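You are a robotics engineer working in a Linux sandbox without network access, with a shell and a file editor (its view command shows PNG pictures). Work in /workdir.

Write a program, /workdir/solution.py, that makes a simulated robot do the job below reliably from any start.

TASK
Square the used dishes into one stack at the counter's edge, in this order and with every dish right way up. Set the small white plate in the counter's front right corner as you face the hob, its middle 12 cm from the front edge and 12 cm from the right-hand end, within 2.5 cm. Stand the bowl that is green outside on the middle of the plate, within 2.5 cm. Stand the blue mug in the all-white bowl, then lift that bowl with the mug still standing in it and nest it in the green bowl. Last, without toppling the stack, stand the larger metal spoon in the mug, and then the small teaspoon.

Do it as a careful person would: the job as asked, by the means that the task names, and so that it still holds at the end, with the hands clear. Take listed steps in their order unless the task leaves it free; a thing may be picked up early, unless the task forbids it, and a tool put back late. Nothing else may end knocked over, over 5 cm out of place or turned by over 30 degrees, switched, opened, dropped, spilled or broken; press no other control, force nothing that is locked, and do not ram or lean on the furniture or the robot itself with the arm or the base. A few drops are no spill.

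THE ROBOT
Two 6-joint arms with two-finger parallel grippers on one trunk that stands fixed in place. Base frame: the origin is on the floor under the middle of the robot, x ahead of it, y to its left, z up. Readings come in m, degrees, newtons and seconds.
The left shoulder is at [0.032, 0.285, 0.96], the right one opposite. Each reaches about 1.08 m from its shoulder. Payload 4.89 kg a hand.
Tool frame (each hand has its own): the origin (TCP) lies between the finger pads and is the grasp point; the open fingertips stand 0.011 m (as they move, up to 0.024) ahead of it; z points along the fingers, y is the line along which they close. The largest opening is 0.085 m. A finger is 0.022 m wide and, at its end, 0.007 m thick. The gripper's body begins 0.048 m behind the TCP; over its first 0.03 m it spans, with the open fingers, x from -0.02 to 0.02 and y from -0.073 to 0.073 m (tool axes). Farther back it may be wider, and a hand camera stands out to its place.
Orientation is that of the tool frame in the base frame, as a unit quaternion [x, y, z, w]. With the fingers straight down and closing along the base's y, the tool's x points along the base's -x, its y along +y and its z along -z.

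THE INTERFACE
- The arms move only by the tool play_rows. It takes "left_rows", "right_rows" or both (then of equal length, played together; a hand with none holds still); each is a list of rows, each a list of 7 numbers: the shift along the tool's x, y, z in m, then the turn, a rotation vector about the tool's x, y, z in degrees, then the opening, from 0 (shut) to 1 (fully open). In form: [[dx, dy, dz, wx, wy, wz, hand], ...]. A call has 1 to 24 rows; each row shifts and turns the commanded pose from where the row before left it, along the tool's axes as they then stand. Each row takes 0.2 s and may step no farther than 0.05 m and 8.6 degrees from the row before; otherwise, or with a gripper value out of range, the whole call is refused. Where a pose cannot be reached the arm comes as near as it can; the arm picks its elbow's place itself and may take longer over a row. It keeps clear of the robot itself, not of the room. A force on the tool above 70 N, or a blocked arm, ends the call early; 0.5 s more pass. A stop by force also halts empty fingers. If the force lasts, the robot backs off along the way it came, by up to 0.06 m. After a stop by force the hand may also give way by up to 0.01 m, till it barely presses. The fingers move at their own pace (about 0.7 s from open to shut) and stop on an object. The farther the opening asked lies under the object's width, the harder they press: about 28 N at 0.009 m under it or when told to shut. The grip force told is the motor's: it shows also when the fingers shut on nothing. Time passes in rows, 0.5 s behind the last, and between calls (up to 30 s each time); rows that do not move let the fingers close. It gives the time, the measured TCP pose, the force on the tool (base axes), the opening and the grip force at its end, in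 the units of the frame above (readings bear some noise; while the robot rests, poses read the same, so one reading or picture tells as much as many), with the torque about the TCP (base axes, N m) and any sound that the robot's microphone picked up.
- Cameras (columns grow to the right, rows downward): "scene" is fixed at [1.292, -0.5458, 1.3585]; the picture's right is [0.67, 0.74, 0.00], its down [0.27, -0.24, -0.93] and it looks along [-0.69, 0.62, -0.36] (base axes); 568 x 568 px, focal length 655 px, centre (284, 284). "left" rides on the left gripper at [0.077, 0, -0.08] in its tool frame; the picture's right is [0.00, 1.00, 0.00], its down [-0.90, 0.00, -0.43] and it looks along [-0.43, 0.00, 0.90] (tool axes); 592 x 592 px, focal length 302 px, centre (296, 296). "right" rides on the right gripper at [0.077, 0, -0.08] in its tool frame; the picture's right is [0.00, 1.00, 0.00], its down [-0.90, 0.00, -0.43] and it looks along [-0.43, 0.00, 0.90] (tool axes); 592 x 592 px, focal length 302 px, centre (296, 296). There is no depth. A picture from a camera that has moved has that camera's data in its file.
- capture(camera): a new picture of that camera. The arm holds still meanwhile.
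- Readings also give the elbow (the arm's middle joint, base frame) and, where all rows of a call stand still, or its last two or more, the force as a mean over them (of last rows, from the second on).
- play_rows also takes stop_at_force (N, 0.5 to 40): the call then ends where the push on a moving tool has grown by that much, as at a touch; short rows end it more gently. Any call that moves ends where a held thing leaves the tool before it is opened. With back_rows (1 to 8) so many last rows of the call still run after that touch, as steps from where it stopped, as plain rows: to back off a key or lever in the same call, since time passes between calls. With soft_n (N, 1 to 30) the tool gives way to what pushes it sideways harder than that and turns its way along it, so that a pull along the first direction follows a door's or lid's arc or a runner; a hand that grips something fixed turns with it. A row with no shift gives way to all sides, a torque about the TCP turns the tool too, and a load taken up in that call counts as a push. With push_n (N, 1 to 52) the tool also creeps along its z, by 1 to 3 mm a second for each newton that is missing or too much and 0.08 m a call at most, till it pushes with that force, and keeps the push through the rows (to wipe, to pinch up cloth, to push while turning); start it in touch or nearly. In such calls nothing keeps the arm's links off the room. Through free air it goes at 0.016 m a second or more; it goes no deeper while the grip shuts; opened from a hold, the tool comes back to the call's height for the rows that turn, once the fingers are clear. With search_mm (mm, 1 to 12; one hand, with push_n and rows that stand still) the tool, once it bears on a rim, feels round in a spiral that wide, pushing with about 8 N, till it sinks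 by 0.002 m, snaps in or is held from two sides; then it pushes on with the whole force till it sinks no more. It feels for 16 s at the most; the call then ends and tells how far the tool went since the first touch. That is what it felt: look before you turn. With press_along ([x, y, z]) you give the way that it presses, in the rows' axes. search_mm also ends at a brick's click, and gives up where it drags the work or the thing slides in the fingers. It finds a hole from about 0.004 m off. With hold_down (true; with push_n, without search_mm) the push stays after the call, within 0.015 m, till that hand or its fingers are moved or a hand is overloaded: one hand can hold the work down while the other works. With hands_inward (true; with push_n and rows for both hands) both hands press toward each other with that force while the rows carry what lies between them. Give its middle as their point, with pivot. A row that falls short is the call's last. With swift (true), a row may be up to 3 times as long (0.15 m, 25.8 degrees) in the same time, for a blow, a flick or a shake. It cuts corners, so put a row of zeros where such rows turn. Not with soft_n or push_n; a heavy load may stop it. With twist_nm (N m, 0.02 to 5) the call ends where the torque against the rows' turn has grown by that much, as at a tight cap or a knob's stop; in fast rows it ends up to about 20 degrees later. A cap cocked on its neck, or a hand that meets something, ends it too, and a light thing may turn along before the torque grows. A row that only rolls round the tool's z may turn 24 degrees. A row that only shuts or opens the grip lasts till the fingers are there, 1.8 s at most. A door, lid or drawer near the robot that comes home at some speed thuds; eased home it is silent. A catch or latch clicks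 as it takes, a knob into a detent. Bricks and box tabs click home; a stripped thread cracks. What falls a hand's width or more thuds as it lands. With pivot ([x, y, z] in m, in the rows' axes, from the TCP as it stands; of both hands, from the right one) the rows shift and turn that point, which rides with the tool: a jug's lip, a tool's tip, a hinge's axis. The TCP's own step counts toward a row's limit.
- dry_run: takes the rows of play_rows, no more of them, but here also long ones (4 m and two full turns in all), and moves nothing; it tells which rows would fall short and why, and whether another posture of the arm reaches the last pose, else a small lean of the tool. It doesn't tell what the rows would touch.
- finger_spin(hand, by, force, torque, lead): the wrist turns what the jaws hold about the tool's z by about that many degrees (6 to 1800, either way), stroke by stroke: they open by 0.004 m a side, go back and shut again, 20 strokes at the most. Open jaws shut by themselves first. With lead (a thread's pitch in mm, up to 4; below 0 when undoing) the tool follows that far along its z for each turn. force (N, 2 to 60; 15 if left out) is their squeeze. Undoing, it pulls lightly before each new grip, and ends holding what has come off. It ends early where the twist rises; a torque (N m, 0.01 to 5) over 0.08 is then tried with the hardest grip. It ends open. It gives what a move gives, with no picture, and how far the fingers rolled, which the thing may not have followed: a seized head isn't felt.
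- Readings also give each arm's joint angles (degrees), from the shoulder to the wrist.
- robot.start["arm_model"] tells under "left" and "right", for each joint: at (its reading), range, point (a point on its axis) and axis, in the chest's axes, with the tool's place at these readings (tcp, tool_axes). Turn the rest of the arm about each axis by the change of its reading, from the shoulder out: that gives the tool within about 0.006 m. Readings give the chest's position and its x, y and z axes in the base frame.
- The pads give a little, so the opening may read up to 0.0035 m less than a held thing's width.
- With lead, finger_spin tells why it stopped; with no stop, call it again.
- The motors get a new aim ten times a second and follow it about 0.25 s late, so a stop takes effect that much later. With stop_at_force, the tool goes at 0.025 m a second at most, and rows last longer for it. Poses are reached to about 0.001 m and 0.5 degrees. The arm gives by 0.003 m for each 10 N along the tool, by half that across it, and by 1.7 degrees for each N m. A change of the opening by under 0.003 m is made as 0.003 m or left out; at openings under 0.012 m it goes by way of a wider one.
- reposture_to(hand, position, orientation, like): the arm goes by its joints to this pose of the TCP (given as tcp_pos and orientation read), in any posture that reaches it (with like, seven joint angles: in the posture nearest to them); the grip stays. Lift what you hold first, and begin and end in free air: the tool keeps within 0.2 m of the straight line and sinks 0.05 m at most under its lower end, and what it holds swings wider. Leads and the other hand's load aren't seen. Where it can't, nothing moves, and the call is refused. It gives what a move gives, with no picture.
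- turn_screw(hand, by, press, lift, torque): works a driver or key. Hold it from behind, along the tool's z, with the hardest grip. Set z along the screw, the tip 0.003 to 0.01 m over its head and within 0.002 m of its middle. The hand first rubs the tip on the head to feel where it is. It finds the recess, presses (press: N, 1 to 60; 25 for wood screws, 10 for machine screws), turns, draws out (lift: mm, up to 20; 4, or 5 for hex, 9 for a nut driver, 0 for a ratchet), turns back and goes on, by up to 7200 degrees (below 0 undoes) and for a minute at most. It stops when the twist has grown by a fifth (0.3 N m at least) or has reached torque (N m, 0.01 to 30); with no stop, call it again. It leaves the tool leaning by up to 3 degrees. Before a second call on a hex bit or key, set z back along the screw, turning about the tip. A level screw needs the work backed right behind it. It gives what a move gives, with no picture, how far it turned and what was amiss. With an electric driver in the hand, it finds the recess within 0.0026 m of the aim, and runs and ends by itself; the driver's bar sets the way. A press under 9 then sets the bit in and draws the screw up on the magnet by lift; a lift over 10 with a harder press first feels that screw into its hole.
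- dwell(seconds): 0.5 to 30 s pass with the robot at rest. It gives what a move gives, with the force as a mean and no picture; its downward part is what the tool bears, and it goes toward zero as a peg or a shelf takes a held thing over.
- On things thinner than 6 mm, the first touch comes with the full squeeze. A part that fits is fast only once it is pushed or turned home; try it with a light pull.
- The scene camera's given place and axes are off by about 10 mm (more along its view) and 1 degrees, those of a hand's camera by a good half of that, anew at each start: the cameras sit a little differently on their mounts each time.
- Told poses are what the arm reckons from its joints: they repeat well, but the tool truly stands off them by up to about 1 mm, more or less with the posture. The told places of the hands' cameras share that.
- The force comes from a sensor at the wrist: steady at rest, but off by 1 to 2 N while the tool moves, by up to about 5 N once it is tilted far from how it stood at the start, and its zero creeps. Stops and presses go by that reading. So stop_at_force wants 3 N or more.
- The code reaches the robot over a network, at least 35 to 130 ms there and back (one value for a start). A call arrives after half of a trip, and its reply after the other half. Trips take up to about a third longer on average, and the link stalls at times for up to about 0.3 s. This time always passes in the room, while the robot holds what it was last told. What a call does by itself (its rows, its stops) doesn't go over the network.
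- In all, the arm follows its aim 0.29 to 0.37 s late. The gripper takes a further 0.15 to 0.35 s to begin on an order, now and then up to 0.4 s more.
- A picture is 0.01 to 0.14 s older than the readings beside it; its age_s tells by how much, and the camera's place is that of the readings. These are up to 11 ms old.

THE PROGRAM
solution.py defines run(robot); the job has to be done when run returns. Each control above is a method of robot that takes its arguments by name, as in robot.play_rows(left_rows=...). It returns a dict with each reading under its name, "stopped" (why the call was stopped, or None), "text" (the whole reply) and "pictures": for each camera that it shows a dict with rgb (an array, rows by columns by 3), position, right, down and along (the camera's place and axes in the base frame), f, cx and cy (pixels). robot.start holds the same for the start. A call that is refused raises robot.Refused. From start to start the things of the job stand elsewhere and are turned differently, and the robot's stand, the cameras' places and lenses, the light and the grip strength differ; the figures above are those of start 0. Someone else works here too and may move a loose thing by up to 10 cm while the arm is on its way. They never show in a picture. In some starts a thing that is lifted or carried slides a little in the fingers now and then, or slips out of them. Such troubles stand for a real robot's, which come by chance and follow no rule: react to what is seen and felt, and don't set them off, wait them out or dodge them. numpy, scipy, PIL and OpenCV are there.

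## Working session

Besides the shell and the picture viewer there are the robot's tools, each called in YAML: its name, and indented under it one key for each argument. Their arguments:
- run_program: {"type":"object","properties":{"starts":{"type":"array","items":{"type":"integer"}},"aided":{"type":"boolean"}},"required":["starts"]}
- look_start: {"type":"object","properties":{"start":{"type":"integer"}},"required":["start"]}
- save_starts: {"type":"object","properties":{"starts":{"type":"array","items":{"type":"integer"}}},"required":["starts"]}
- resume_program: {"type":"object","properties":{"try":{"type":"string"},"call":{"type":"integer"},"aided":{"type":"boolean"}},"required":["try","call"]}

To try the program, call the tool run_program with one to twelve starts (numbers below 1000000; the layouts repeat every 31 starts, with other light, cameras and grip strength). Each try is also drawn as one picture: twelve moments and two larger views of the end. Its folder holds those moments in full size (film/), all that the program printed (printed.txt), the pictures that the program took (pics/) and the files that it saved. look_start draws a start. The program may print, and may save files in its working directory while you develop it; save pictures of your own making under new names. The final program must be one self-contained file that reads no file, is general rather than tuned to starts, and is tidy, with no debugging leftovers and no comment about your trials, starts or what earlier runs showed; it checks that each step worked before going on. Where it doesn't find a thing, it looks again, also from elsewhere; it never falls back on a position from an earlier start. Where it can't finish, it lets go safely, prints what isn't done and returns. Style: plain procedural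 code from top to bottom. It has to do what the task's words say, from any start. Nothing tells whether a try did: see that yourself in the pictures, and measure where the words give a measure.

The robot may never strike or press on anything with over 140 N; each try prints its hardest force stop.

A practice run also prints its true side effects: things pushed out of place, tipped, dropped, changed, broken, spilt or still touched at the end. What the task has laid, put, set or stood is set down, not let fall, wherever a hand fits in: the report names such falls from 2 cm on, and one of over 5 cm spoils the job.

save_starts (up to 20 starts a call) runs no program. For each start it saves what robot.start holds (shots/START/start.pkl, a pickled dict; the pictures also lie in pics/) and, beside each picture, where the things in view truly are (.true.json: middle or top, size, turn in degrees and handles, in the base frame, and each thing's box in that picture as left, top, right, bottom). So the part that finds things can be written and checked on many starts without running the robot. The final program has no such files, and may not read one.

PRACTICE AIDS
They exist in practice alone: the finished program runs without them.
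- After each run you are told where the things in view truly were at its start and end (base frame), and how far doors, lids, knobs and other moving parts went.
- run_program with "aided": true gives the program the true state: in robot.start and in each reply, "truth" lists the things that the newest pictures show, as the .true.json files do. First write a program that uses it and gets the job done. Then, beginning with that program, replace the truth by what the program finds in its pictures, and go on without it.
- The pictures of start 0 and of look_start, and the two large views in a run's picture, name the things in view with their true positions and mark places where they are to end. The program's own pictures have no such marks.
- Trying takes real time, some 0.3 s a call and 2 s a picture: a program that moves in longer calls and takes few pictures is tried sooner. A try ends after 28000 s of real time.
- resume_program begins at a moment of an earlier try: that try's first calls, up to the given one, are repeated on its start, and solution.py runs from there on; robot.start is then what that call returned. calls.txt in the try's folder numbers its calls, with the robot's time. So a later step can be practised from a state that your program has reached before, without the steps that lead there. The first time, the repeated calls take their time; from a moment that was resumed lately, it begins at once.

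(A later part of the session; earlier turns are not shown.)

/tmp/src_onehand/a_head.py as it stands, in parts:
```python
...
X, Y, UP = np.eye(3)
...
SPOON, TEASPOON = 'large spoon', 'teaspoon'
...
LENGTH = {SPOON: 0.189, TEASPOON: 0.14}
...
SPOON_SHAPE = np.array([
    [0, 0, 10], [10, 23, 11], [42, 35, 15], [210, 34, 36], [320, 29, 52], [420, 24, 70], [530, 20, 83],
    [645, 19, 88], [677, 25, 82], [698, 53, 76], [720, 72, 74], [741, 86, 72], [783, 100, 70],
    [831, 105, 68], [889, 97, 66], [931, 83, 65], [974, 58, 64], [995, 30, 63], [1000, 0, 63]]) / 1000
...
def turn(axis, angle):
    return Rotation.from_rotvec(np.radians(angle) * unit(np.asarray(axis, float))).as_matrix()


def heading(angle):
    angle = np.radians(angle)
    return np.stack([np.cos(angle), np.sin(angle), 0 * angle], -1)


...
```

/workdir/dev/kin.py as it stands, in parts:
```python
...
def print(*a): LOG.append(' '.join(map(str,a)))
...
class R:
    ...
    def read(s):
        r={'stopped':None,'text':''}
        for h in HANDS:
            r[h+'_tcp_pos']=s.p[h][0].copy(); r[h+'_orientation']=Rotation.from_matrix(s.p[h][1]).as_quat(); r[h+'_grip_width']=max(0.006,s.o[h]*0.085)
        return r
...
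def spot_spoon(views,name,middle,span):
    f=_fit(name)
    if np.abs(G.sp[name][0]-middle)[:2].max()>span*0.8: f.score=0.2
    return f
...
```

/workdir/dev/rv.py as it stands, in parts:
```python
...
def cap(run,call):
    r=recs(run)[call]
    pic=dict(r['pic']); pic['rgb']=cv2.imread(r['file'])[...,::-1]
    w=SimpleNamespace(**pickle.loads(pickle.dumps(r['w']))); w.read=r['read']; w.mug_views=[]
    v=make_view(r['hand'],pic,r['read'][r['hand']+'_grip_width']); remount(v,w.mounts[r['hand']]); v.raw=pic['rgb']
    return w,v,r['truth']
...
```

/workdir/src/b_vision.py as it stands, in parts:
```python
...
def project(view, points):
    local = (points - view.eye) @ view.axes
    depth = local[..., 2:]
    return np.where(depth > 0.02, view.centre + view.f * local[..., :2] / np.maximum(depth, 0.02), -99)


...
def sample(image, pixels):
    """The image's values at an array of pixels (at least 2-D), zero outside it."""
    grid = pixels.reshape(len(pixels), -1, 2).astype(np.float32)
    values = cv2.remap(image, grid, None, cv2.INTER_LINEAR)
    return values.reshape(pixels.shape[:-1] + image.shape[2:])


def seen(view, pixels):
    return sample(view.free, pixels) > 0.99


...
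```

```bash
cd /workdir; cat src/f_stand.py; cat dev/wrap.py; cat dev/rv.py dev/mk.sh dev/sum.sh
```

```text
# ---------------------------------------------------------------- standing the spoons in the mug

# How far from the end of its handle a spoon is gripped.
SPOON_GRIP = {SPOON: 0.075, TEASPOON: 0.052}
SPOON_OPENING = 0.3
# Where the fingers pinch a spoon's handle, in tool axes.
PINCH = np.array([-0.003, 0, 0.015])
MUG_DEPTH = 0.09


def is_spoon(w, views, name, fit, least):
    """Whether a fit is good enough, lies on the counter clear of the stack, and is as grey as steel."""
    spine = fit.end + (SPOON_SHAPE * [1, 0, 1] * LENGTH[name]) @ turn(UP, fit.yaw).T
    middle = fit.end + LENGTH[name] / 2 * heading(fit.yaw)
    colours = np.vstack([sample(view.rgb, project(view, spine[None]))[seen(view, project(view, spine[None]))]
                         for view in views])
    return (fit.score > least and len(colours) > 0 and np.median(np.ptp(colours, axis=1) / (colours.max(1) + 20)) < 0.3
            and 0 < (middle - w.corner) @ w.inward < 0.5 and (middle - w.corner) @ w.along > 0
            and norm((middle - w.rim[PLATE].middle) * FLAT) > RADIUS[PLATE])


def search_spoon(w, name):
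    """Look for a spoon from one place after another, and confirm it from close by. A poor likeness comes last."""
    last, used, likely = w.spoon_place.get(name), [], []
    places = lookouts(w, last)
    if last is None:
        places.sort(key=lambda place: norm(place - w.corner - 0.13 * w.inward - 0.88 * w.along))
    for place in places:
        w.opening = dict.fromkeys(HANDS, 1.0)
        view, yaw = look_at(w, place, 0.3, 0, used if place is last else ())
        used.append(yaw)
        fit = view and spot_spoon([view], name, place, 0.2)
        if not fit or not is_spoon(w, [view], name, fit, 0.45):
            continue
        middle = fit.end + LENGTH[name] / 2 * heading(fit.yaw)
        view = look_at(w, middle, 0.25, 5, [yaw])[0]
        fit = view and spot_spoon([view], name, middle, 0.12)
        if fit and is_spoon(w, [view], name, fit, 0.52):
            if fit.score > 0.6 or any(norm(fit.end - former.end) < 0.01 for former in likely) and fit.score > 0.56:
                return fit
            likely.append(fit)
    return max(likely, key=lambda fit: fit.score, default=None)


def spoon_grip(w, name, fit, slant, skew):
    """The tool pose that straddles a lying spoon's handle, leaning back by slant, a fingertip's corner on the counter."""
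    rot = tool(fit.yaw + 180 + skew, -slant)
    place = fit.end + (SPOON_GRIP[name] - 0.003) * heading(fit.yaw)
    return place - rot @ np.array([-0.011, 0, FINGERTIP]), rot


def plan_spoon(w, name, fit):
    options = list(itertools.product((35, 25, 15, 5), (0, 8, -8)))
    pos, rot = (np.array(part) for part in zip(*(spoon_grip(w, name, fit, *option) for option in options)))
    penalty = np.array([(35 - slant) / 10 + abs(skew) / 8 for slant, skew in options])
    plans = []
    for hand in HANDS:
        cost = strain(w, hand, pos, rot)[0] + strain(w, hand, pos + 0.12 * UP, rot)[0] / 2
        cost += penalty + shunned(w, name, hand, rot)
        plans.append((cost.min() + 0.3 * (hand != w.busy), hand, options[cost.argmin()]))
    if np.isinf(min(plans)[0]):
        raise Trouble(f'the {name} is out of reach')
    return min(plans)[1:]


def note_spoon(w, name, end, axes):
    """Record how a spoon sits in the hand: the end of its handle and its axes, in tool axes."""
    spine = end + (SPOON_SHAPE[[0, 6, 13, -1]] * [1, 0, 1] * LENGTH[name]) @ axes.T
    sizes = np.array([[0.008, 0.004], [0.008, 0.004], [0.02, 0.016], [0.01, 0.004]])
    w.load = SimpleNamespace(name=name, skip=(name,), end=end, axes=axes, tip=spine[-1],
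                             parts=np.hstack([spine, sizes]), second=None)


def take_spoon(w, name, fit):
    """Approach a spoon, looking at it again on the way down, and grip its handle."""
    for _ in range(6):
        if fit is None:
            raise Trouble(f'the {name} is nowhere to be seen')
        hand, option = plan_spoon(w, name, fit)
        w.opening[hand], w.attempt = SPOON_OPENING, (name, hand, spoon_grip(w, name, fit, *option)[1])
        for height in (0.1, 0.025):
            pos, rot = spoon_grip(w, name, fit, *option)
            if height > 0.05:
                travel(w, hand, pos + height * UP, rot)
            else:
                slide(w, hand, pos + height * UP, rot)
            view, before = look(w, hand), fit
            w.spoon_place[name] = fit.end + LENGTH[name] / 2 * heading(fit.yaw)
            fit = fit_spoon([view], name, fit.end, fit.yaw, 0.004)
            if not is_spoon(w, [view], name, fit, 0.45) or norm(fit.end - before.end) > 0.008:
                fit = search_spoon(w, name)
                break
        else:
            break
    else:
        raise Trouble(f'the {name} does not stay put')
    pos, rot = spoon_grip(w, name, fit, *option)
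    slide(w, hand, pos + 0.008 * UP, rot, 0.005, touch=4)
    slide(w, hand, pos - 0.005 * UP, rot, 0.002, touch=3)
    off = tcp(w, hand)[0] - pos
    if off[2] > 0.004 or norm(off * FLAT) > 0.004:
        raise Trouble(f'the fingers did not get down beside the {name}')
    w.home = tcp(w, hand)
    set_fingers(w, 0)
    if not gripping(w):
        raise Trouble(f'the fingers missed the {name}')
    axes = tool(180, -option[0]).T
    note_spoon(w, name, np.array([-0.011, 0, FINGERTIP]) - (SPOON_GRIP[name] - 0.003) * axes[:, 0], axes)


def gauge_spoon(w, view):
    """See how far the held spoon has slid along and swung about the pinch.

    Its head mirrors the room, so its outline is told by an edge with nothing but calm outside it.
    """
    load = w.load
    pos, rot = tcp(w, w.busy)
    points, normals, _ = spoon_outline(load.name)
    head = points[:, 0] > 0.6 * LENGTH[load.name]
    slid, swung = np.array(list(itertools.product(np.arange(-0.024, 0.0241, 0.001), range(-30, 31)))).T
    swings = Rotation.from_rotvec(np.radians(swung)[:, None] * Y).as_matrix()
    ends = PINCH + np.einsum('nij,nj->ni', swings, load.end - PINCH + slid[:, None] * load.axes[:, 0])
    axes = (rot @ swings @ load.axes).transpose(0, 2, 1)
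    outline = (pos + ends @ rot.T)[:, None] + points[head] @ axes
    pixels = project(view, outline)
    outward = unit(project(view, outline + 0.001 * normals[head] @ axes) - pixels)
    image, scores = np.log(view.rgb + 12), []
    for aside in range(-3, 4):
        across = [sample(image, pixels + [aside, 0] + out * outward) for out in (-1.3, 1.3, 3.5, 6, 9)]
        changes = np.abs(np.diff(across, axis=0)).mean(-1)
        scores.append((changes[0] / (changes.sum(0) + 0.03)).mean(1))
    best = (np.max(scores, 0) - np.abs(swung) / 300 - np.abs(slid) * 3).argmax()
    note_spoon(w, load.name, ends[best], swings[best] @ load.axes)


def upright_pose(w, yaw, aside=0):
    """The tool pose that holds the spoon on the mug's floor, leaning away from the hand towards yaw.

    A first spoon is set near the middle, a second one near the wall, aside degrees round from yaw.
    """
    shaft = w.load.tip - PINCH
    out, lean = (0.017, 7) if w.standing else (-0.01, 12)
    mug = w.rim[MUG]
    rot = turn(np.cross(UP, heading(yaw)), lean) @ tool(yaw, np.degrees(np.arctan2(shaft[0], shaft[2])))
    rot = Rotation.from_rotvec(np.cross(UP, mug.axis)).as_matrix() @ rot
    return mug.middle - MUG_DEPTH * mug.axis + out * heading(yaw + aside) - rot @ w.load.tip, rot


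def plan_upright(w):
    """The heading in which to bring the held spoon to the mug.

    The second spoon goes in 60 degrees round from the first, and the hand, being lower, shuns the mug's handle.
    """
    hand = w.busy
    yaws = np.arange(-180, 180, 10)
    pos, rot = (np.array(part) for part in zip(*(upright_pose(w, yaw) for yaw in yaws)))
    stations = (pos + (MUG_DEPTH + 0.025) * UP, pos - 0.08 * rot[..., 2])
    cost = strain(w, hand, pos, rot, RADIUS)[0] + sum(strain(w, hand, at, rot, RADIUS)[0] for at in stations) / 2
    second = cost + 2 * (np.abs(wrap(yaws + 180 - w.handle)) < 40)
    if w.standing:
        cost = second + np.clip(np.abs(np.abs(wrap(yaws - w.standing[SPOON])) - 60) / 20, 0, 3) ** 2
    else:
        cost += np.minimum(np.roll(second, 6), np.roll(second, -6)).clip(0, 5) + np.abs(wrap(yaws - w.handle)) / 360
    for yaw in yaws[np.argsort(cost)][:np.isfinite(cost).sum()]:
        pos, rot = upright_pose(w, yaw)
        if route(w, hand, *tcp(w, hand), pos + (MUG_DEPTH + 0.025) * UP, rot) is not None:
            return yaw
    raise Trouble('the mug is out of reach')


def insert_spoon(w, yaw):
    """Lower the held spoon along the mug's axis to its floor; where it catches, try a little further round."""
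    hand = w.busy
    pos, rot = upright_pose(w, yaw)
    travel(w, hand, pos + (MUG_DEPTH + 0.025) * UP, rot)
    for aside, slack in ((0, 0.017), (25, 0.02), (-25, 0.025), (0, 0.035)):
        view = look(w, hand)
        gauge_spoon(w, view)
        spot_dish(w, [view], MUG, span=0)
        pos, rot = upright_pose(w, yaw, aside)
        axis = w.rim[MUG].axis
        mouth = pos + (MUG_DEPTH + 0.02) * axis
        slide(w, hand, mouth, rot, 0.008)
        touched = (slide(w, hand, pos + 0.05 * axis, rot, 0.005, touch=3)
                   or slide(w, hand, pos - 0.015 * axis, rot, 0.003, touch=3))
        if touched and norm(tcp(w, hand)[0] - pos) < slack:
            return
        slide(w, hand, mouth, rot, 0.008)
    raise Trouble(f'the {w.load.name} does not go into the mug')


def check_spoon(w, name):
    """Look into the mug, from another side if too few handles show, and note how the spoon leans there."""
    w.opening = dict.fromkeys(HANDS, 1.0)
    used, found = [], []
    for _ in range(3):
        view, yaw = look_at(w, w.rim[MUG].middle, 0.26, -8, used)
        used.append(yaw)
        if view and spot_dish(w, [view], MUG, span=0.04):
            found = max(found, spoon_handles(view, w.rim[MUG].middle), key=len)
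            if len(found) >= len(w.standing):
                for dish in (WHITE, PLATE):
                    spot_dish(w, [view], dish, span=0)
                break
    w.unsure.discard(name)
    if len(found) < len(w.standing):
        del w.standing[name]
        w.maybe_hidden = bool(found)
        raise Trouble(f'the {name} is not seen in the mug')
    w.standing[name] = min(found, key=lambda lean: abs(wrap(lean - w.standing[name])))


def stand_spoon(w, name):
    """Take a spoon and stand it head down in the mug."""
    fit = search_spoon(w, name)
    if fit is None and w.maybe_hidden:
        print(f'The {name} touched the floor of the mug and is not on the counter: the other spoon hides it.')
        w.standing[name] = w.standing[SPOON]
        return
    take_spoon(w, name, fit)
    slide(w, w.busy, tcp(w, w.busy)[0] + 0.025 * UP, step=0.008)
    yaw = plan_upright(w)
    insert_spoon(w, yaw)
    w.load, w.maybe_hidden = None, False
    w.standing[name], w.spoon_place[name] = yaw, w.rim[MUG].middle * FLAT + w.top * UP
    w.unsure.add(name)
    set_fingers(w, 0.22)
    back_off(w, 0.09)


# ---------------------------------------------------------------- the job

STEPS = {PLATE: 'the plate in the corner', GREEN: 'the green bowl on the plate', MUG: 'the mug in the white bowl',
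         WHITE: 'the white bowl in the green bowl', SPOON: 'the large spoon in the mug',
         TEASPOON: 'the teaspoon in the mug'}


def bearers(w):
    """The dishes on which the next one stands."""
    return {base for name, base in BASE_OF.items() if in_place(w, name, 0.022)}


def open_steps(w):
    """The steps that are not done, in their order. A dish that already bears another is given more slack."""
    if len(w.rim) < len(RADIUS):
        return list(STEPS)
    done = [name for name in RADIUS if in_place(w, name, 0.022 if name in bearers(w) else 0.014)] + list(w.standing)
    return [name for name in STEPS if name not in done or name in w.unsure]


def set_back(w):
    """Set down what is still held where it was taken from, and free the hands."""
    hand = w.busy
    if w.load and w.load.name in RADIUS:
        middle, grips = w.home
        travel(w, hand, *pose_for(w, grips[0].rot, middle + 0.03 * UP))
        lower_dish(w, grips[0].rot, middle)
        let_go(w, grips, np.eye(3), middle[2])
    elif hand:
        if w.load:
            pos, rot = w.home
            travel(w, hand, pos + 0.03 * UP, rot)
            slide(w, hand, pos, rot, 0.003, touch=3)
            w.load = None
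        set_fingers(w, max(w.opening[hand], 0.22))
        back_off(w)
        rest_helper(w)


def set_down(w):
    """Lower what is still held straight down till it rests, and let it go."""
    if w.load:
        slide(w, w.busy, tcp(w, w.busy)[0] * FLAT + (w.top + 0.02) * UP, step=0.005, touch=4)
        w.load = None
        set_fingers(w, 0.25)
        back_off(w)


def work(w):
    """Do the open steps in their order, and after a mishap begin afresh with the first that is open.

    A dish is not taken up again once something stands on it, but for the white bowl with the mug.
    """
    shaken = False
    for _ in range(len(STEPS) + 15):
        try:
            if shaken:
                set_back(w)
            shaken = False
            for name in (MUG, WHITE, GREEN, PLATE, SPOON, TEASPOON):
                if name in w.unsure:
                    (search_dish if name in RADIUS else check_spoon)(w, name)
            burdened = RADIUS if w.standing else bearers(w) - {WHITE}
            todo = [name for name in open_steps(w) if name not in burdened]
            if not todo:
                return
            (stack_dish if todo[0] in RADIUS else stand_spoon)(w, todo[0])
        except (Trouble, w.robot.Refused) as trouble:
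            w.troubles.append(str(trouble))
            print(f'Trouble: {trouble}.')
            if w.troubles.count(str(trouble)) > (9 if 'slipped' in str(trouble) else 4):
                return
            w.mishaps += [w.attempt] if w.attempt else []
            w.attempt, shaken = None, True


def run(robot):
    w = SimpleNamespace(
        robot=robot, read=robot.start, opening=dict.fromkeys(HANDS, 1.0), mounts=dict.fromkeys(HANDS, np.zeros(6)),
        busy=None, helper=None, load=None, home=None, attempt=None, mishaps=[], troubles=[],
        rim={}, unsure=set(RADIUS), handle=0, mug_views=[], spoon_place={}, standing={}, maybe_hidden=False)
    if survey(w):
        work(w)
        for finish in (set_down, rest):
            try:
                finish(w)
            except (Trouble, robot.Refused) as trouble:
                print(f'While finishing: {trouble}.')
    else:
        print("The counter's corner is not to be seen.")
    if open_steps(w):
        print('Not done: ' + '; '.join(STEPS[name] for name in open_steps(w)) + '.')
    else:
        print('The stack stands in the corner with both spoons in the mug.')


# ======== development logging
import pickle as _pk, time as _time, traceback as _tb, builtins as _bi
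_L=open('log.txt','w'); _T={}; _P={}; _REC=[]; _W=[]; _t0=_time.time()
np.set_printoptions(precision=1,suppress=True,linewidth=200)
_N={PLATE:'side plate',GREEN:'scrap bowl',WHITE:'cereal bowl',MUG:'mug',SPOON:'spoon',TEASPOON:'teaspoon'}
_calls=[0]
def _log(*a): _bi.print('[%d]'%_calls[0],*a,file=_L,flush=True)
def print(*a): _log('PRINT',*a); _bi.print(*a)
def _true(n):
    t=_T.get(_N[n])
    if t is None: return None
    c=np.array(t['centre'],float)
    if n==MUG: c=c-0.019*heading(t['yaw'])
    if n in RADIUS: c[2]+=HEIGHT[n]/2
    return c
def _tt(n):
    t=_T.get(_N[n]); return '' if t is None else f"T(yaw {t['yaw']:.0f} tilt {t['tilt']})"
class _Robot:
    def __init__(s,r): s.r=r; s.start=r.start; s.Refused=r.Refused
    def play_rows(s,**k):
        x=s.r.play_rows(**k); _calls[0]+=1; 
        for h in HANDS:
          if h+'_rows' in k and (x['stopped'] or 'stop_at_force' in k or k[h+'_rows'][0][:6]==[0]*6 or (_W and _W[0].load)):
            _log('   .',h,'n%d'%len(k[h+'_rows']),x[h+'_tcp_pos'],'F',x[h+'_wrist_force'],'w',x[h+'_grip_width'],'gf',x[h+'_gripper_force'],(x['stopped'] or '')[8:90].replace('the force on the tool changed by as much as was asked','TOUCH'))
        return x
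    def capture(s,**k):
        x=s.r.capture(**k); _calls[0]+=1
        _T.clear(); _T.update({t['name']:t for t in x.get('truth',[])})
        for n,t in _T.items():
            if n in _P and norm(np.array(t['centre'])-_P[n])>0.012 and n in _N.values() and not (_W[0].load and n in [_N[q] for q in _W[0].load.skip]): _log('MOVED',n,_P[n]*1000,'->',np.array(t['centre'])*1000,'tilt',t.get('tilt'))
            if 'centre' in t: _P[n]=np.array(t['centre'])
        w=_W[0]; h=k['camera']
        _REC.append(dict(call=_calls[0],hand=h,pic={a:b for a,b in x['pictures'][h].items() if a!='rgb'},truth=dict(_T),read={a:b for a,b in w.read.items() if a.startswith(h)},
            w=_pk.loads(_pk.dumps({a:b for a,b in vars(w).items() if a not in('robot','read','mug_views','before')}))))
        return x
def _hook(name,after):
    f=globals()[name]
    def g(*a,**k):
        r=f(*a,**k)
        try: after(r,*a,**k)
        except Exception: _log('hookerr',_tb.format_exc()[-300:])
        return r
    globals()[name]=g
def _err(n,m):
    c=_true(n); return '' if c is None else 'err'+str((m-c)*1000)
def _tilt(a): return round(float(np.degrees(np.arccos(min(1,a[2])))),1)
_F=[]
_hook('fit_rim',lambda r,*a,**k:_F.append(round(float(r.support),2)))
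def _sd(r,w,views,name,*a,**k):
    rim=w.rim.get(name); _log('spot',name,r,'sup',_F[:],*((rim.middle*1000,'tilt',_tilt(rim.axis),_err(name,rim.middle),_tt(name)) if rim else ()),'handle %.0f'%w.handle if name==MUG else ''); _F.clear()
_hook('spot_dish',_sd)
def _gl(r,w,v):
    n=w.load.name; _log('gauge',n,'sup',_F[:],w.load.rims[n][0]*1000,'tilt',_tilt(w.rim[n].axis),_err(n,w.rim[n].middle),_tt(n)); _F.clear()
_hook('gauge_load',_gl)
_hook('plan_dish',lambda r,w,n:_log('PLAN',n,[(g.hand,round(bearing(g.offset)),round(bearing(g.rot[:,0]))) for g in r[0]],'spin %.0f'%bearing(r[1][:,0]),'handle %.0f'%w.handle))
_hook('plan_spoon',lambda r,w,n,f:_log('PLAN',n,r))
_hook('plan_upright',lambda r,w:_log('PLAN upright',r))
_hook('calibrate',lambda r,v:_log('calib',r and (r[0],r[1]['left']*1000,r[1]['right']*1000)))
_hook('find_corner',lambda r,*a:_log('corner',r and (r[0]*1000,bearing(r[1]))))
def _is(r,w,views,n,f,least):
    c=_true(n); _log('spoon',n,r,'score %.2f'%f.score,f.end*1000,'yaw %.0f'%f.yaw,'' if c is None else (f.end+LENGTH[n]/2*heading(f.yaw)-c)[:2]*1000,_tt(n))
_hook('is_spoon',_is)
def _gs(r,w,v):
    p,R=tcp(w,w.busy); c=_true(w.load.name); m=w.load.end+w.load.axes@np.array([0.5,0,0.048])*LENGTH[w.load.name]
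    _log('gauge',w.load.name,'tip',w.load.tip*1000,'mid',m*1000,'true',None if c is None else R.T@(c-p)*1000,_tt(w.load.name))
_hook('gauge_spoon',_gs)
_hook('spoon_handles',lambda r,*a:_log('handles',[int(x) for x in r],_tt(SPOON),_tt(TEASPOON),_tt(MUG)))
def _ro(r,w,hand,p0,r0,pos,rot,*a):
    if r is None: _log('route none',hand,pos*1000)
    elif w.load: _log('route',hand,'zmax %.3f'%r[0][:,2].max(),'zmed %.3f'%np.median(r[0][:,2]),'n',len(r[0]))
_hook('route',_ro)
_s0=survey
def survey(w):
    _W.append(w)
    if '_RESUME' not in globals(): return _s0(w)
    import base64
    vars(w).update(_pk.loads(base64.b64decode(_RESUME))); _calls[0]=_RCALL
    w.read=w.robot.r.play_rows(left_rows=[[0]*6+[w.opening['left']]]); _calls[0]+=1; return True
_run=run
def run(robot):
    try: _run(_Robot(robot))
    except Exception:
        _log(_tb.format_exc()); raise
    finally:
        _log('real time %.0f'%(_time.time()-_t0)); _pk.dump(_REC,open('rec.pkl','wb'))
"""usage: helper to load captures of a run"""
import glob,pickle,sys,os,cv2,numpy as np
from types import SimpleNamespace
src=''.join(open(f).read() for f in sorted(glob.glob('/workdir/src/*.py')))
exec(src)
np.set_printoptions(precision=1,suppress=True,linewidth=200)
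NAMES={PLATE:'side plate',GREEN:'scrap bowl',WHITE:'cereal bowl',MUG:'mug',SPOON:'spoon',TEASPOON:'teaspoon'}
_c={}
def recs(run):
    if run not in _c:
        d=glob.glob(f'/workdir/runs/{run}*')[0]
        R=pickle.load(open(d+'/rec.pkl','rb'))
        fs=sorted(f for f in glob.glob(d+'/pics/*.png') if not os.path.basename(f).startswith('000_'))
        for r,f in zip(R[::-1],fs[::-1]): r['file']=f
        _c[run]={r['call']:r for r in R}
    return _c[run]
def cap(run,call):
    r=recs(run)[call]
    pic=dict(r['pic']); pic['rgb']=cv2.imread(r['file'])[...,::-1]
    w=SimpleNamespace(**pickle.loads(pickle.dumps(r['w']))); w.read=r['read']; w.mug_views=[]
    v=make_view(r['hand'],pic,r['read'][r['hand']+'_grip_width']); remount(v,w.mounts[r['hand']]); v.raw=pic['rgb']
    return w,v,r['truth']
def canvas(v,mask=True):
    im=np.ascontiguousarray(v.raw[...,::-1]).copy()
    if mask: im[v.free<0.5]=(im[v.free<0.5]*0.6+np.array([60,0,60])).astype(np.uint8)
    return im
def dots(im,px,col=(0,0,255),r=1):
    for p in px.reshape(-1,2):
        if np.all(np.abs(p)<3000): cv2.circle(im,(int(round(p[0])),int(round(p[1]))),r,col,-1)
def draw_rim(im,v,rim,name,col=(0,0,255)):
    P=np.r_[rim.middle,np.cross(UP,rim.axis)[:2]]; dots(im,project(v,placed(white_outline(v,name,P),P)),col)
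def save(ims,out='/workdir/v/a.jpg',cols=2,size=592):
    ims=[cv2.resize(i,(size,size),interpolation=cv2.INTER_AREA) for i in ims]
    while len(ims)%cols: ims.append(np.zeros_like(ims[0]))
    cv2.imwrite(out,np.vstack([np.hstack(ims[i:i+cols]) for i in range(0,len(ims),cols)]))
#!/bin/sh
cd /workdir
if [ "$1" = final ]; then cat src/*.py > solution.py; else cat src/*.py dev/wrap.py > solution.py; fi
python3 -c "import ast;ast.parse(open('solution.py').read())"; wc -l solution.py; date
#!/bin/sh
# short digest of runs
for r in "$@"; do echo "== $r $(grep -m1 -o 'gf [1-4][0-9]\.' $r/log.txt) $(tail -1 $r/log.txt)"; grep "PRINT\|hookerr\|Traceback\|Error" $r/log.txt | cut -c1-120 | head -12; grep "gauge white" $r/log.txt | sed 's/sup \[[^]]*\]//' | cut -c1-110 | head -4;  grep "handles" $r/log.txt | cut -c1-130 | head -5; done
```

```bash
cd /workdir; grep -n "spoon teaspoon\|PRINT" runs/027_start18/log.txt | head -40; cat > /tmp/t.py <<'E'
exec(open('/workdir/dev/rv.py').read())
for c in (117,121):
    w,v,T=cap('027_start18',c)
    t=T.get('teaspoon'); print(t)
    mid=np.array([*t['centre'][:2],w.top])
    fit=spot_spoon([v],TEASPOON,mid,0.12)
    name=TEASPOON
    spine = fit.end + (SPOON_SHAPE * [1, 0, 1] * LENGTH[name]) @ turn(UP, fit.yaw).T
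    middle = fit.end + LENGTH[name] / 2 * heading(fit.yaw)
    colours = sample(v.rgb, project(v, spine[None]))[seen(v, project(v, spine[None]))]
    print(fit.score, (np.ptp(colours, axis=1) / (colours.max(1) + 20))*100, (middle - w.corner) @ w.inward, (middle - w.corner) @ w.along, w.corner*1000)
    print(colours)
E
python3 /tmp/t.py
```

```text
104:[117] spoon teaspoon False score 0.69 [418.3 389.1 909.8] yaw 93 [-0.4  0. ] T(yaw 92 tilt 0)
105:[119] spoon teaspoon False score 0.35 [754.5 760.7 909.8] yaw -101 [326.4 232.9] T(yaw 92 tilt 0)
106:[121] spoon teaspoon False score 0.52 [417.6 389.1 909.8] yaw 92 [-0.1  0.1] T(yaw 92 tilt 0)
107:[123] spoon teaspoon False score 0.39 [815.3 321.3 909.8] yaw 177 [ 330.4 -133.9] T(yaw 92 tilt 0)
108:[125] spoon teaspoon False score 0.46 [393.  621.2 909.8] yaw -80 [-10.2  93.2] T(yaw 92 tilt 0)
109:[127] spoon teaspoon False score 0.40 [810.2 902.2 909.8] yaw -77 [411.4 375.1] T(yaw 92 tilt 0)
110:[129] spoon teaspoon False score 0.44 [761.6 460.  909.8] yaw 83 [355.1  70.5] T(yaw 92 tilt 0)
111:[131] spoon teaspoon True score 0.45 [720.3 320.5 909.8] yaw 5 [ 375.1 -133. ] T(yaw 92 tilt 0)
112:[133] spoon teaspoon False score 0.44 [879.5 319.2 909.8] yaw 175 [ 394.7 -134. ] T(yaw 92 tilt 0)
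113:[135] spoon teaspoon False score 0.33 [669.6 319.4 909.8] yaw -125 [ 214.8 -197.2] T(yaw 92 tilt 0)
114:[137] spoon teaspoon False score 0.32 [418.5 260.1 909.8] yaw -50 [  48.1 -252.9] T(yaw 92 tilt 0)
115:[139] spoon teaspoon False score 0.48 [1011.1  655.7  909.8] yaw -154 [533.2 165.9] T(yaw 92 tilt 0)
116:[141] spoon teaspoon False score 0.38 [875.6 -35.8 909.8] yaw 177 [ 390.7 -490.7] T(yaw 92 tilt 0)
117:[143] spoon teaspoon True score 0.47 [ 667.8 -345.2  909.8] yaw 120 [ 217.6 -743.7] T(yaw 92 tilt 0)
118:[147] spoon teaspoon False score 0.41 [ 499.5 -209.9  909.8] yaw 22 [ 149.6 -643.2] T(yaw 92 tilt 0)
119:[149] spoon teaspoon False score 0.42 [ 504.5 -168.1  909.8] yaw -20 [ 155.4 -650.7] T(yaw 92 tilt 0)
120:[151] spoon teaspoon False score 0.41 [871.2   0.  909.8] yaw -166 [ 388.4 -476.3] T(yaw 92 tilt 0)
121:[153] spoon teaspoon False score 0.42 [ 595.7 -382.7  909.8] yaw 48 [ 227.3 -789.5] T(yaw 92 tilt 0)
122:[155] spoon teaspoon False score 0.40 [ 529.8 -142.3  909.8] yaw -52 [ 158.1 -656.3] T(yaw 92 tilt 0)
123:[157] spoon teaspoon False score 0.34 [ 682.4 -386.   909.8] yaw -9 [ 336.6 -855.4] T(yaw 92 tilt 0)
124:[157] PRINT Trouble: the teaspoon is nowhere to be seen.
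126:[162] spoon teaspoon False score 0.66 [417.3 389.3 909.8] yaw 93 [-0.8  0.2] T(yaw 92 tilt 0)
127:[164] spoon teaspoon False score 0.57 [418.8 388.1 909.8] yaw 93 [-0. -1.] T(yaw 92 tilt 0)
128:[166] spoon teaspoon False score 0.41 [815.8 321.4 909.8] yaw 178 [ 330.8 -134.7] T(yaw 92 tilt 0)
129:[168] spoon teaspoon False score 0.38 [743.7 721.3 909.8] yaw -35 [386.1 222.2] T(yaw 92 tilt 0)
130:[170] spoon teaspoon False score 0.34 [407.1  76.3 909.8] yaw 100 [ -19.7 -313.7] T(yaw 92 tilt 0)
131:[172] spoon teaspoon False score 0.46 [1004.1  322.3  909.8] yaw 179 [ 519.1 -135.4] T(yaw 92 tilt 0)
132:[174] spoon teaspoon True score 0.52 [730.8 327.3 909.8] yaw -4 [ 385.6 -136.9] T(yaw 92 tilt 0)
133:[176] spoon teaspoon False score 0.45 [995.9 325.  909.8] yaw -178 [ 511. -137.] T(yaw 92 tilt 0)
134:[178] spoon teaspoon True score 0.46 [823.2 674.4 909.8] yaw 21 [473.4 240.8] T(yaw 92 tilt 0)
135:[180] spoon teaspoon False score 0.44 [802.1 687.8 909.8] yaw 113 [360.1 293.4] T(yaw 92 tilt 0)
136:[182] spoon teaspoon True score 0.46 [685.1 878.8 909.8] yaw 100 [258.3 488.8] T(yaw 92 tilt 0)
137:[184] spoon teaspoon False score 0.36 [752.3 801.3 909.8] yaw 99 [326.8 411.5] T(yaw 92 tilt 0)
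138:[186] spoon teaspoon False score 0.39 [942.3 734.9 909.8] yaw 153 [465.  307.9] T(yaw 92 tilt 0)
139:[188] spoon teaspoon True score 0.47 [765.  325.  909.8] yaw -2 [ 420.  -136.5] T(yaw 92 tilt 0)
140:[190] spoon teaspoon False score 0.43 [786.3 324.7 909.8] yaw -2 [ 441.3 -136.3] T(yaw 92 tilt 0)
141:[192] spoon teaspoon False score 0.47 [1004.6  656.   909.8] yaw -153 [527.3 165.1] T(yaw 92 tilt 0)
142:[195] spoon teaspoon False score 0.42 [ 575.8 -186.2  909.8] yaw 178 [  90.8 -642.7] T(yaw 92 tilt 0)
143:[197] spoon teaspoon False score 0.42 [754.3 134.4 909.8] yaw 46 [ 388.3 -274.7] T(yaw 92 tilt 0)
144:[199] spoon teaspoon False score 0.38 [848.9 242.4 909.8] yaw -80 [ 445.6 -285.6] T(yaw 92 tilt 0)
{'name': 'teaspoon', 'centre': [0.415, 0.459, 0.917], 'size': [0.14, 0.029, 0.014], 'yaw': 92.0, 'tilt': 0, 'foot_top_z': [0.91, 0.924], 'handles': [[0.416, 0.44, 0.917]]}
0.6929074028827815 [ 0.6  2.6 11.8 17.7 12.2 18.6  7.1  7.7  9.2 10.5  8.2  5.5  3.7 14.9  3.8  5.   0.8  4.   4.8] -0.0016012682358605343 0.8526786255917971 [ 401.2 -393.4  909.8]
[[239.1 240.7 239.6]
 [212.8 216.2 219.1]
 [146.9 156.7 169.2]
 [151.9 169.5 188.9]
 [141.9 152.4 164.4]
 [166.8 186.3 209.6]
 [213.6 222.4 231.5]
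 [104.  108.1 114.4]
 [125.  118.  111.7]
 [127.1 119.  111.6]
 [178.1 172.2 161.9]
 [124.  121.1 116.1]
 [ 57.2  59.2  60.2]
 [ 93.5 103.3 113.3]
 [201.8 206.2 210.6]
 [218.8 226.4 231.4]
 [253.7 254.1 251.9]
 [ 65.7  68.   69.2]
 [ 44.1  46.   47.3]]
{'name': 'teaspoon', 'centre': [0.415, 0.459, 0.917], 'size': [0.14, 0.029, 0.014], 'yaw': 92.0, 'tilt': 0, 'foot_top_z': [0.91, 0.924], 'handles': [[0.416, 0.44, 0.917]]}
0.5217552617142333 [ 3.8  1.4  4.5 14.1 14.5  3.2  0.8  4.8 14.  10.4 11.4  7.7  5.6  2.8  8.1  4.9 10.6  5.4  9.7] -0.0012679856708083844 0.8526844430606095 [ 401.2 -393.4  909.8]
[[118.5 117.5 113.2]
 [152.6 154.6 155. ]
 [106.4 108.4 112.4]
 [108.  118.4 129. ]
 [114.2 125.2 137.1]
 [ 57.1  56.2  54.7]
 [117.9 119.  118. ]
 [106.9 103.6 100.8]
 [144.3 135.3 121.3]
 [164.9 157.6 145.7]
 [173.  163.9 150.9]
 [183.3 176.2 167.7]
 [109.  105.2 101.7]
 [102.4 103.4 105.9]
 [111.1 115.4 122.6]
 [ 95.5  97.  101.4]
 [165.9 177.  187.9]
 [188.6 194.7 200.6]
 [120.8 127.7 136. ]]
```

```bash
cd /workdir; for r in 027_start15 027_start14; do awk '/PLAN white/{f=1} f{print} /PLAN large/{if(f) exit}' runs/$r/log.txt | cut -c1-175 | head -48; echo; done
```

```text
[66] PLAN white bowl [('right', -70, -160), ('left', 110, -160)] spin 0 handle 180
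[69] spot white bowl True sup [1.0] [514.8 200.2 978.8] tilt 0.5 err[-0.2  0.2  0.8] T(yaw -90 tilt 0) 
[70]    . right n15 [0.5447, 0.1162, 1.0247] F [0.1, 1.3, 1.4] w 0.0207 gf 0.0 
[71]    . left n15 [0.4838, 0.2852, 1.0257] F [-1.5, -0.4, 1.0] w 0.0207 gf 0.1 
[72] spot white bowl True sup [0.85] [514.7 200.1 978.8] tilt 0.7 err[-0.3  0.1  0.8] T(yaw -90 tilt 0) 
[73]    . right n9 [0.5401, 0.1301, 0.9834] F [0.7, 0.1, 0.9] w 0.0207 gf 0.1 
[74]    . left n10 [0.4897, 0.27, 0.9831] F [-1.3, -0.2, 0.9] w 0.0207 gf 0.1 
[75]    . left n3 [0.4893, 0.2705, 0.9828] F [-2.8, 2.1, 1.0] w 0.0055 gf 23.7 
[75]    . right n3 [0.5402, 0.1299, 0.9831] F [1.1, -1.1, 1.0] w 0.0055 gf 23.8 
[76]    . left n7 [0.4893, 0.2707, 1.0073] F [-2.2, 0.2, 0.6] w 0.0055 gf 24.2 
[76]    . right n7 [0.5403, 0.1296, 1.0083] F [-0.2, 0.2, -4.4] w 0.0059 gf 24.2 
[77] gauge white bowl sup [0.6, 0.51] [ 0.4 69.2 28.5] tilt 4.7 err[-0.5 -0.2  3.8] T(yaw -90 tilt 1)
[77] route right zmax 1.076 zmed 1.042 n 36
[78]    . left n24 [0.5466, -0.035, 1.0639] F [-2.3, -2.7, -3.8] w 0.0062 gf 24.7 
[78]    . right n24 [0.5973, -0.1761, 1.0508] F [0.3, 3.1, -1.0] w 0.0055 gf 23.8 
[79]    . left n14 [0.4987, -0.2053, 1.093] F [-2.7, 0.1, -2.8] w 0.0059 gf 24.4 
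[79]    . right n14 [0.5498, -0.347, 1.0706] F [1.9, 1.2, -1.9] w 0.0055 gf 24.0 
[80] gauge white bowl sup [0.55, 0.5] [-0.4 69.8 25.6] tilt 1.9 err[ 2.6 -4.4  3.9] T(yaw -90 tilt 7)
[80] spot green bowl True sup [0.78] [ 522.  -276.   984.8] tilt 0.7 err[1.  2.  0.8] T(yaw -4 tilt 0) 
[81]    . left n20 [0.4969, -0.2043, 1.0374] F [-3.1, 0.5, -2.7] w 0.0059 gf 23.8 in row 17 (right hand): TOUCH; the
[81]    . right n20 [0.5477, -0.3457, 1.0133] F [1.4, 0.4, -1.8] w 0.0055 gf 23.8 in row 17 (right hand): TOUCH; the
[81] route right zmax 1.078 zmed 1.072 n 7
[82]    . left n8 [0.4963, -0.2045, 1.0953] F [-3.3, -1.7, -2.6] w 0.0059 gf 25.0 
[82]    . right n8 [0.5462, -0.346, 1.0693] F [1.7, 2.3, -1.4] w 0.0055 gf 24.1 
[83] gauge white bowl sup [0.51, 0.48] [-0.7 69.7 25.8] tilt 0.1 err[ 1.8 -5.3  4. ] T(yaw -91 tilt 8)
[83] spot green bowl True sup [0.76] [ 522.  -276.1  984.8] tilt 0.5 err[1.  1.9 0.8] T(yaw -4 tilt 0) 
[84]    . left n20 [0.4957, -0.2032, 1.0441] F [-3.2, 1.2, -2.7] w 0.0062 gf 24.4 in row 15 (left hand): TOUCH; the 
[84]    . right n20 [0.5472, -0.3463, 1.0196] F [2.2, -1.6, -1.8] w 0.0051 gf 23.5 in row 15 (left hand): TOUCH; the 
[84] route right zmax 1.071 zmed 1.070 n 7
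[85]    . left n7 [0.4953, -0.2028, 1.0937] F [-4.9, 3.9, -3.4] w 0.0059 gf 24.3 
[85]    . right n7 [0.5457, -0.346, 1.0699] F [4.0, -3.4, -1.9] w 0.0051 gf 23.3 
[86] gauge white bowl sup [0.54, 0.49] [-0.7 69.4 29.3] tilt 1.1 err[ 2.7 -6.1  4.4] T(yaw -91 tilt 9)
[86] spot green bowl True sup [0.76] [ 522.  -276.1  984.8] tilt 0.6 err[1.  1.9 0.8] T(yaw -4 tilt 0) 
[87]    . left n19 [0.4966, -0.2034, 1.0372] F [-4.4, 2.7, -2.4] w 0.0059 gf 24.5 in row 17 (right hand): TOUCH; the
[87]    . right n19 [0.5475, -0.3463, 1.0117] F [2.8, -1.6, -0.4] w 0.0051 gf 23.3 in row 17 (right hand): TOUCH; the
[88]    . left n3 [0.4968, -0.2049, 1.0374] F [-1.2, -0.2, 1.0] w 0.0207 gf 0.0 
[88]    . right n3 [0.5467, -0.3453, 1.0121] F [0.4, 0.4, 3.5] w 0.0207 gf 0.0 
[95] MOVED mug [ 508. -273. 1065.] -> [ 509. -273. 1006.] tilt 12
[95] MOVED cereal bowl [ 518. -269. 1037.] -> [ 520. -269.  979.] tilt 9
[95] spot mug False sup [0.53, 0.52] [ 528.4 -273.6 1050.3] tilt 0.0 err[ 0.5  1.4 -3.2] T(yaw 174 tilt 12) handle -180
[95] spot white bowl True sup [0.74] [ 520.7 -274.1 1009.8] tilt 2.5 err[ 0.7 -5.1 -3.2] T(yaw -91 tilt 9) 
[97] spot mug True sup [0.64] [ 529.5 -283.4 1050.3] tilt 5.3 err[ 1.7 -8.4 -3.2] T(yaw 174 tilt 12) handle 168
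[100] spoon large spoon True score 0.76 [576.  688.8 910.8] yaw -115 [-0.7  0.5] T(yaw -116 tilt 0)
[102] spoon large spoon True score 0.77 [576.4 688.2 910.8] yaw -116 [-0.8  0.2] T(yaw -116 tilt 0)
[102] PLAN large spoon ('left', (35, 0))

[69] PLAN white bowl [('right', -110, 160), ('left', 70, 160)] spin 0 handle 336
[72] spot white bowl True sup [1.0] [519.1 210.4 978.2] tilt 0.8 err[ 1.1 -0.6  0.2] T(yaw -78 tilt 0) 
[73]    . right n14 [0.4883, 0.1255, 1.024] F [-0.9, -0.2, 0.6] w 0.0207 gf 0.0 
[74]    . left n15 [0.5497, 0.2959, 1.0244] F [0.6, 1.0, 1.6] w 0.0207 gf 0.1 
[75] spot white bowl True sup [0.98] [519.1 210.8 978.2] tilt 0.5 err[ 1.1 -0.2  0.2] T(yaw -78 tilt 0) 
[76]    . right n9 [0.4935, 0.1404, 0.9835] F [-1.2, -0.2, 0.4] w 0.0207 gf 0.0 
[77]    . left n9 [0.5446, 0.2804, 0.9819] F [0.3, 1.3, 2.4] w 0.0207 gf 0.2 
[78]    . left n3 [0.5447, 0.28, 0.9821] F [1.3, -1.5, 2.4] w 0.0043 gf 41.1 
[78]    . right n3 [0.493, 0.1406, 0.9823] F [-1.1, 1.2, 0.5] w 0.0039 gf 40.3 
[79]    . left n7 [0.5445, 0.2805, 1.0064] F [0.9, -1.2, -0.6] w 0.0043 gf 41.4 
[79]    . right n7 [0.4929, 0.141, 1.0066] F [-1.7, 3.0, -3.8] w 0.0039 gf 40.0 
[80] gauge white bowl sup [0.98, 0.77] [-0.7 69.  27.8] tilt 1.6 err[ 1.2 -1.1  2.5] T(yaw -79 tilt 0)
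[80] route right zmax 1.079 zmed 1.043 n 33
[81]    . left n24 [0.6257, -0.0029, 1.0803] F [-0.9, -4.5, -4.9] w 0.0047 gf 41.7 
[81]    . right n24 [0.573, -0.1422, 1.0751] F [0.2, 5.5, -0.4] w 0.0035 gf 40.4 
[82]    . left n12 [0.5985, -0.1549, 1.0842] F [-1.5, -5.0, -6.9] w 0.0047 gf 41.5 
[82]    . right n12 [0.5452, -0.2941, 1.0763] F [0.3, 7.1, 2.2] w 0.0035 gf 40.4 
[83] gauge white bowl sup [0.95, 0.55] [-0.7 69.1 26.6] tilt 3.8 err[ 0.5 -2.9  1.1] T(yaw -80 tilt 3)
[83] spot green bowl True sup [0.84] [ 575.5 -223.4  984.2] tilt 0.7 err[ 2.5 -0.4  0.2] T(yaw 93 tilt 0) 
[84]    . left n6 [0.6024, -0.1528, 1.0811] F [-0.6, -4.8, -6.0] w 0.0051 gf 42.5 
[84]    . right n6 [0.5499, -0.2925, 1.0811] F [-0.5, 5.9, 1.1] w 0.0035 gf 39.9 
[85] gauge white bowl sup [0.93, 0.68] [-0.6 69.1 26.2] tilt 0.6 err[ 1.5 -1.2  1.2] T(yaw -79 tilt 1)
[85] spot green bowl True sup [0.88] [ 575.4 -223.2  984.2] tilt 1.0 err[ 2.4 -0.2  0.2] T(yaw 93 tilt 0) 
[86]    . left n20 [0.6033, -0.1543, 1.0124] F [0.5, -1.1, 0.9] w 0.0047 gf 42.1 in row 20 (right hand): TOUCH; the
[86]    . right n20 [0.5504, -0.2935, 1.0153] F [-0.1, 3.1, 1.3] w 0.0035 gf 40.2 in row 20 (right hand): TOUCH; the
[87]    . left n3 [0.6032, -0.1531, 1.0123] F [-0.2, 1.1, 1.9] w 0.0207 gf 0.0 
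[87]    . right n3 [0.5491, -0.294, 1.0143] F [-0.6, 0.7, 0.5] w 0.0207 gf 0.0 
[94] MOVED mug [ 585. -229. 1069.] -> [ 584. -231. 1002.] tilt 2
[94] MOVED cereal bowl [ 574. -222. 1043.] -> [ 574. -224.  975.] tilt 0
[94] spot mug True sup [0.92] [ 568.6 -222.9 1049.7] tilt 2.0 err[ 1.5 -0.5  0.2] T(yaw -27 tilt 2) handle 332
[94] spot white bowl True sup [1.0] [ 574.8 -224.9 1009.2] tilt 0.8 err[ 0.8 -0.9  0.2] T(yaw -80 tilt 0) 
[97] spoon large spoon True score 0.75 [629.4 582.4 910.2] yaw 137 [-1.2  0.4] T(yaw 138 tilt 0)
[99] spoon large spoon True score 0.74 [629.5 582.1 910.2] yaw 137 [-1.  0.] T(yaw 138 tilt 0)
[99] PLAN large spoon ('left', (35, 0))
```

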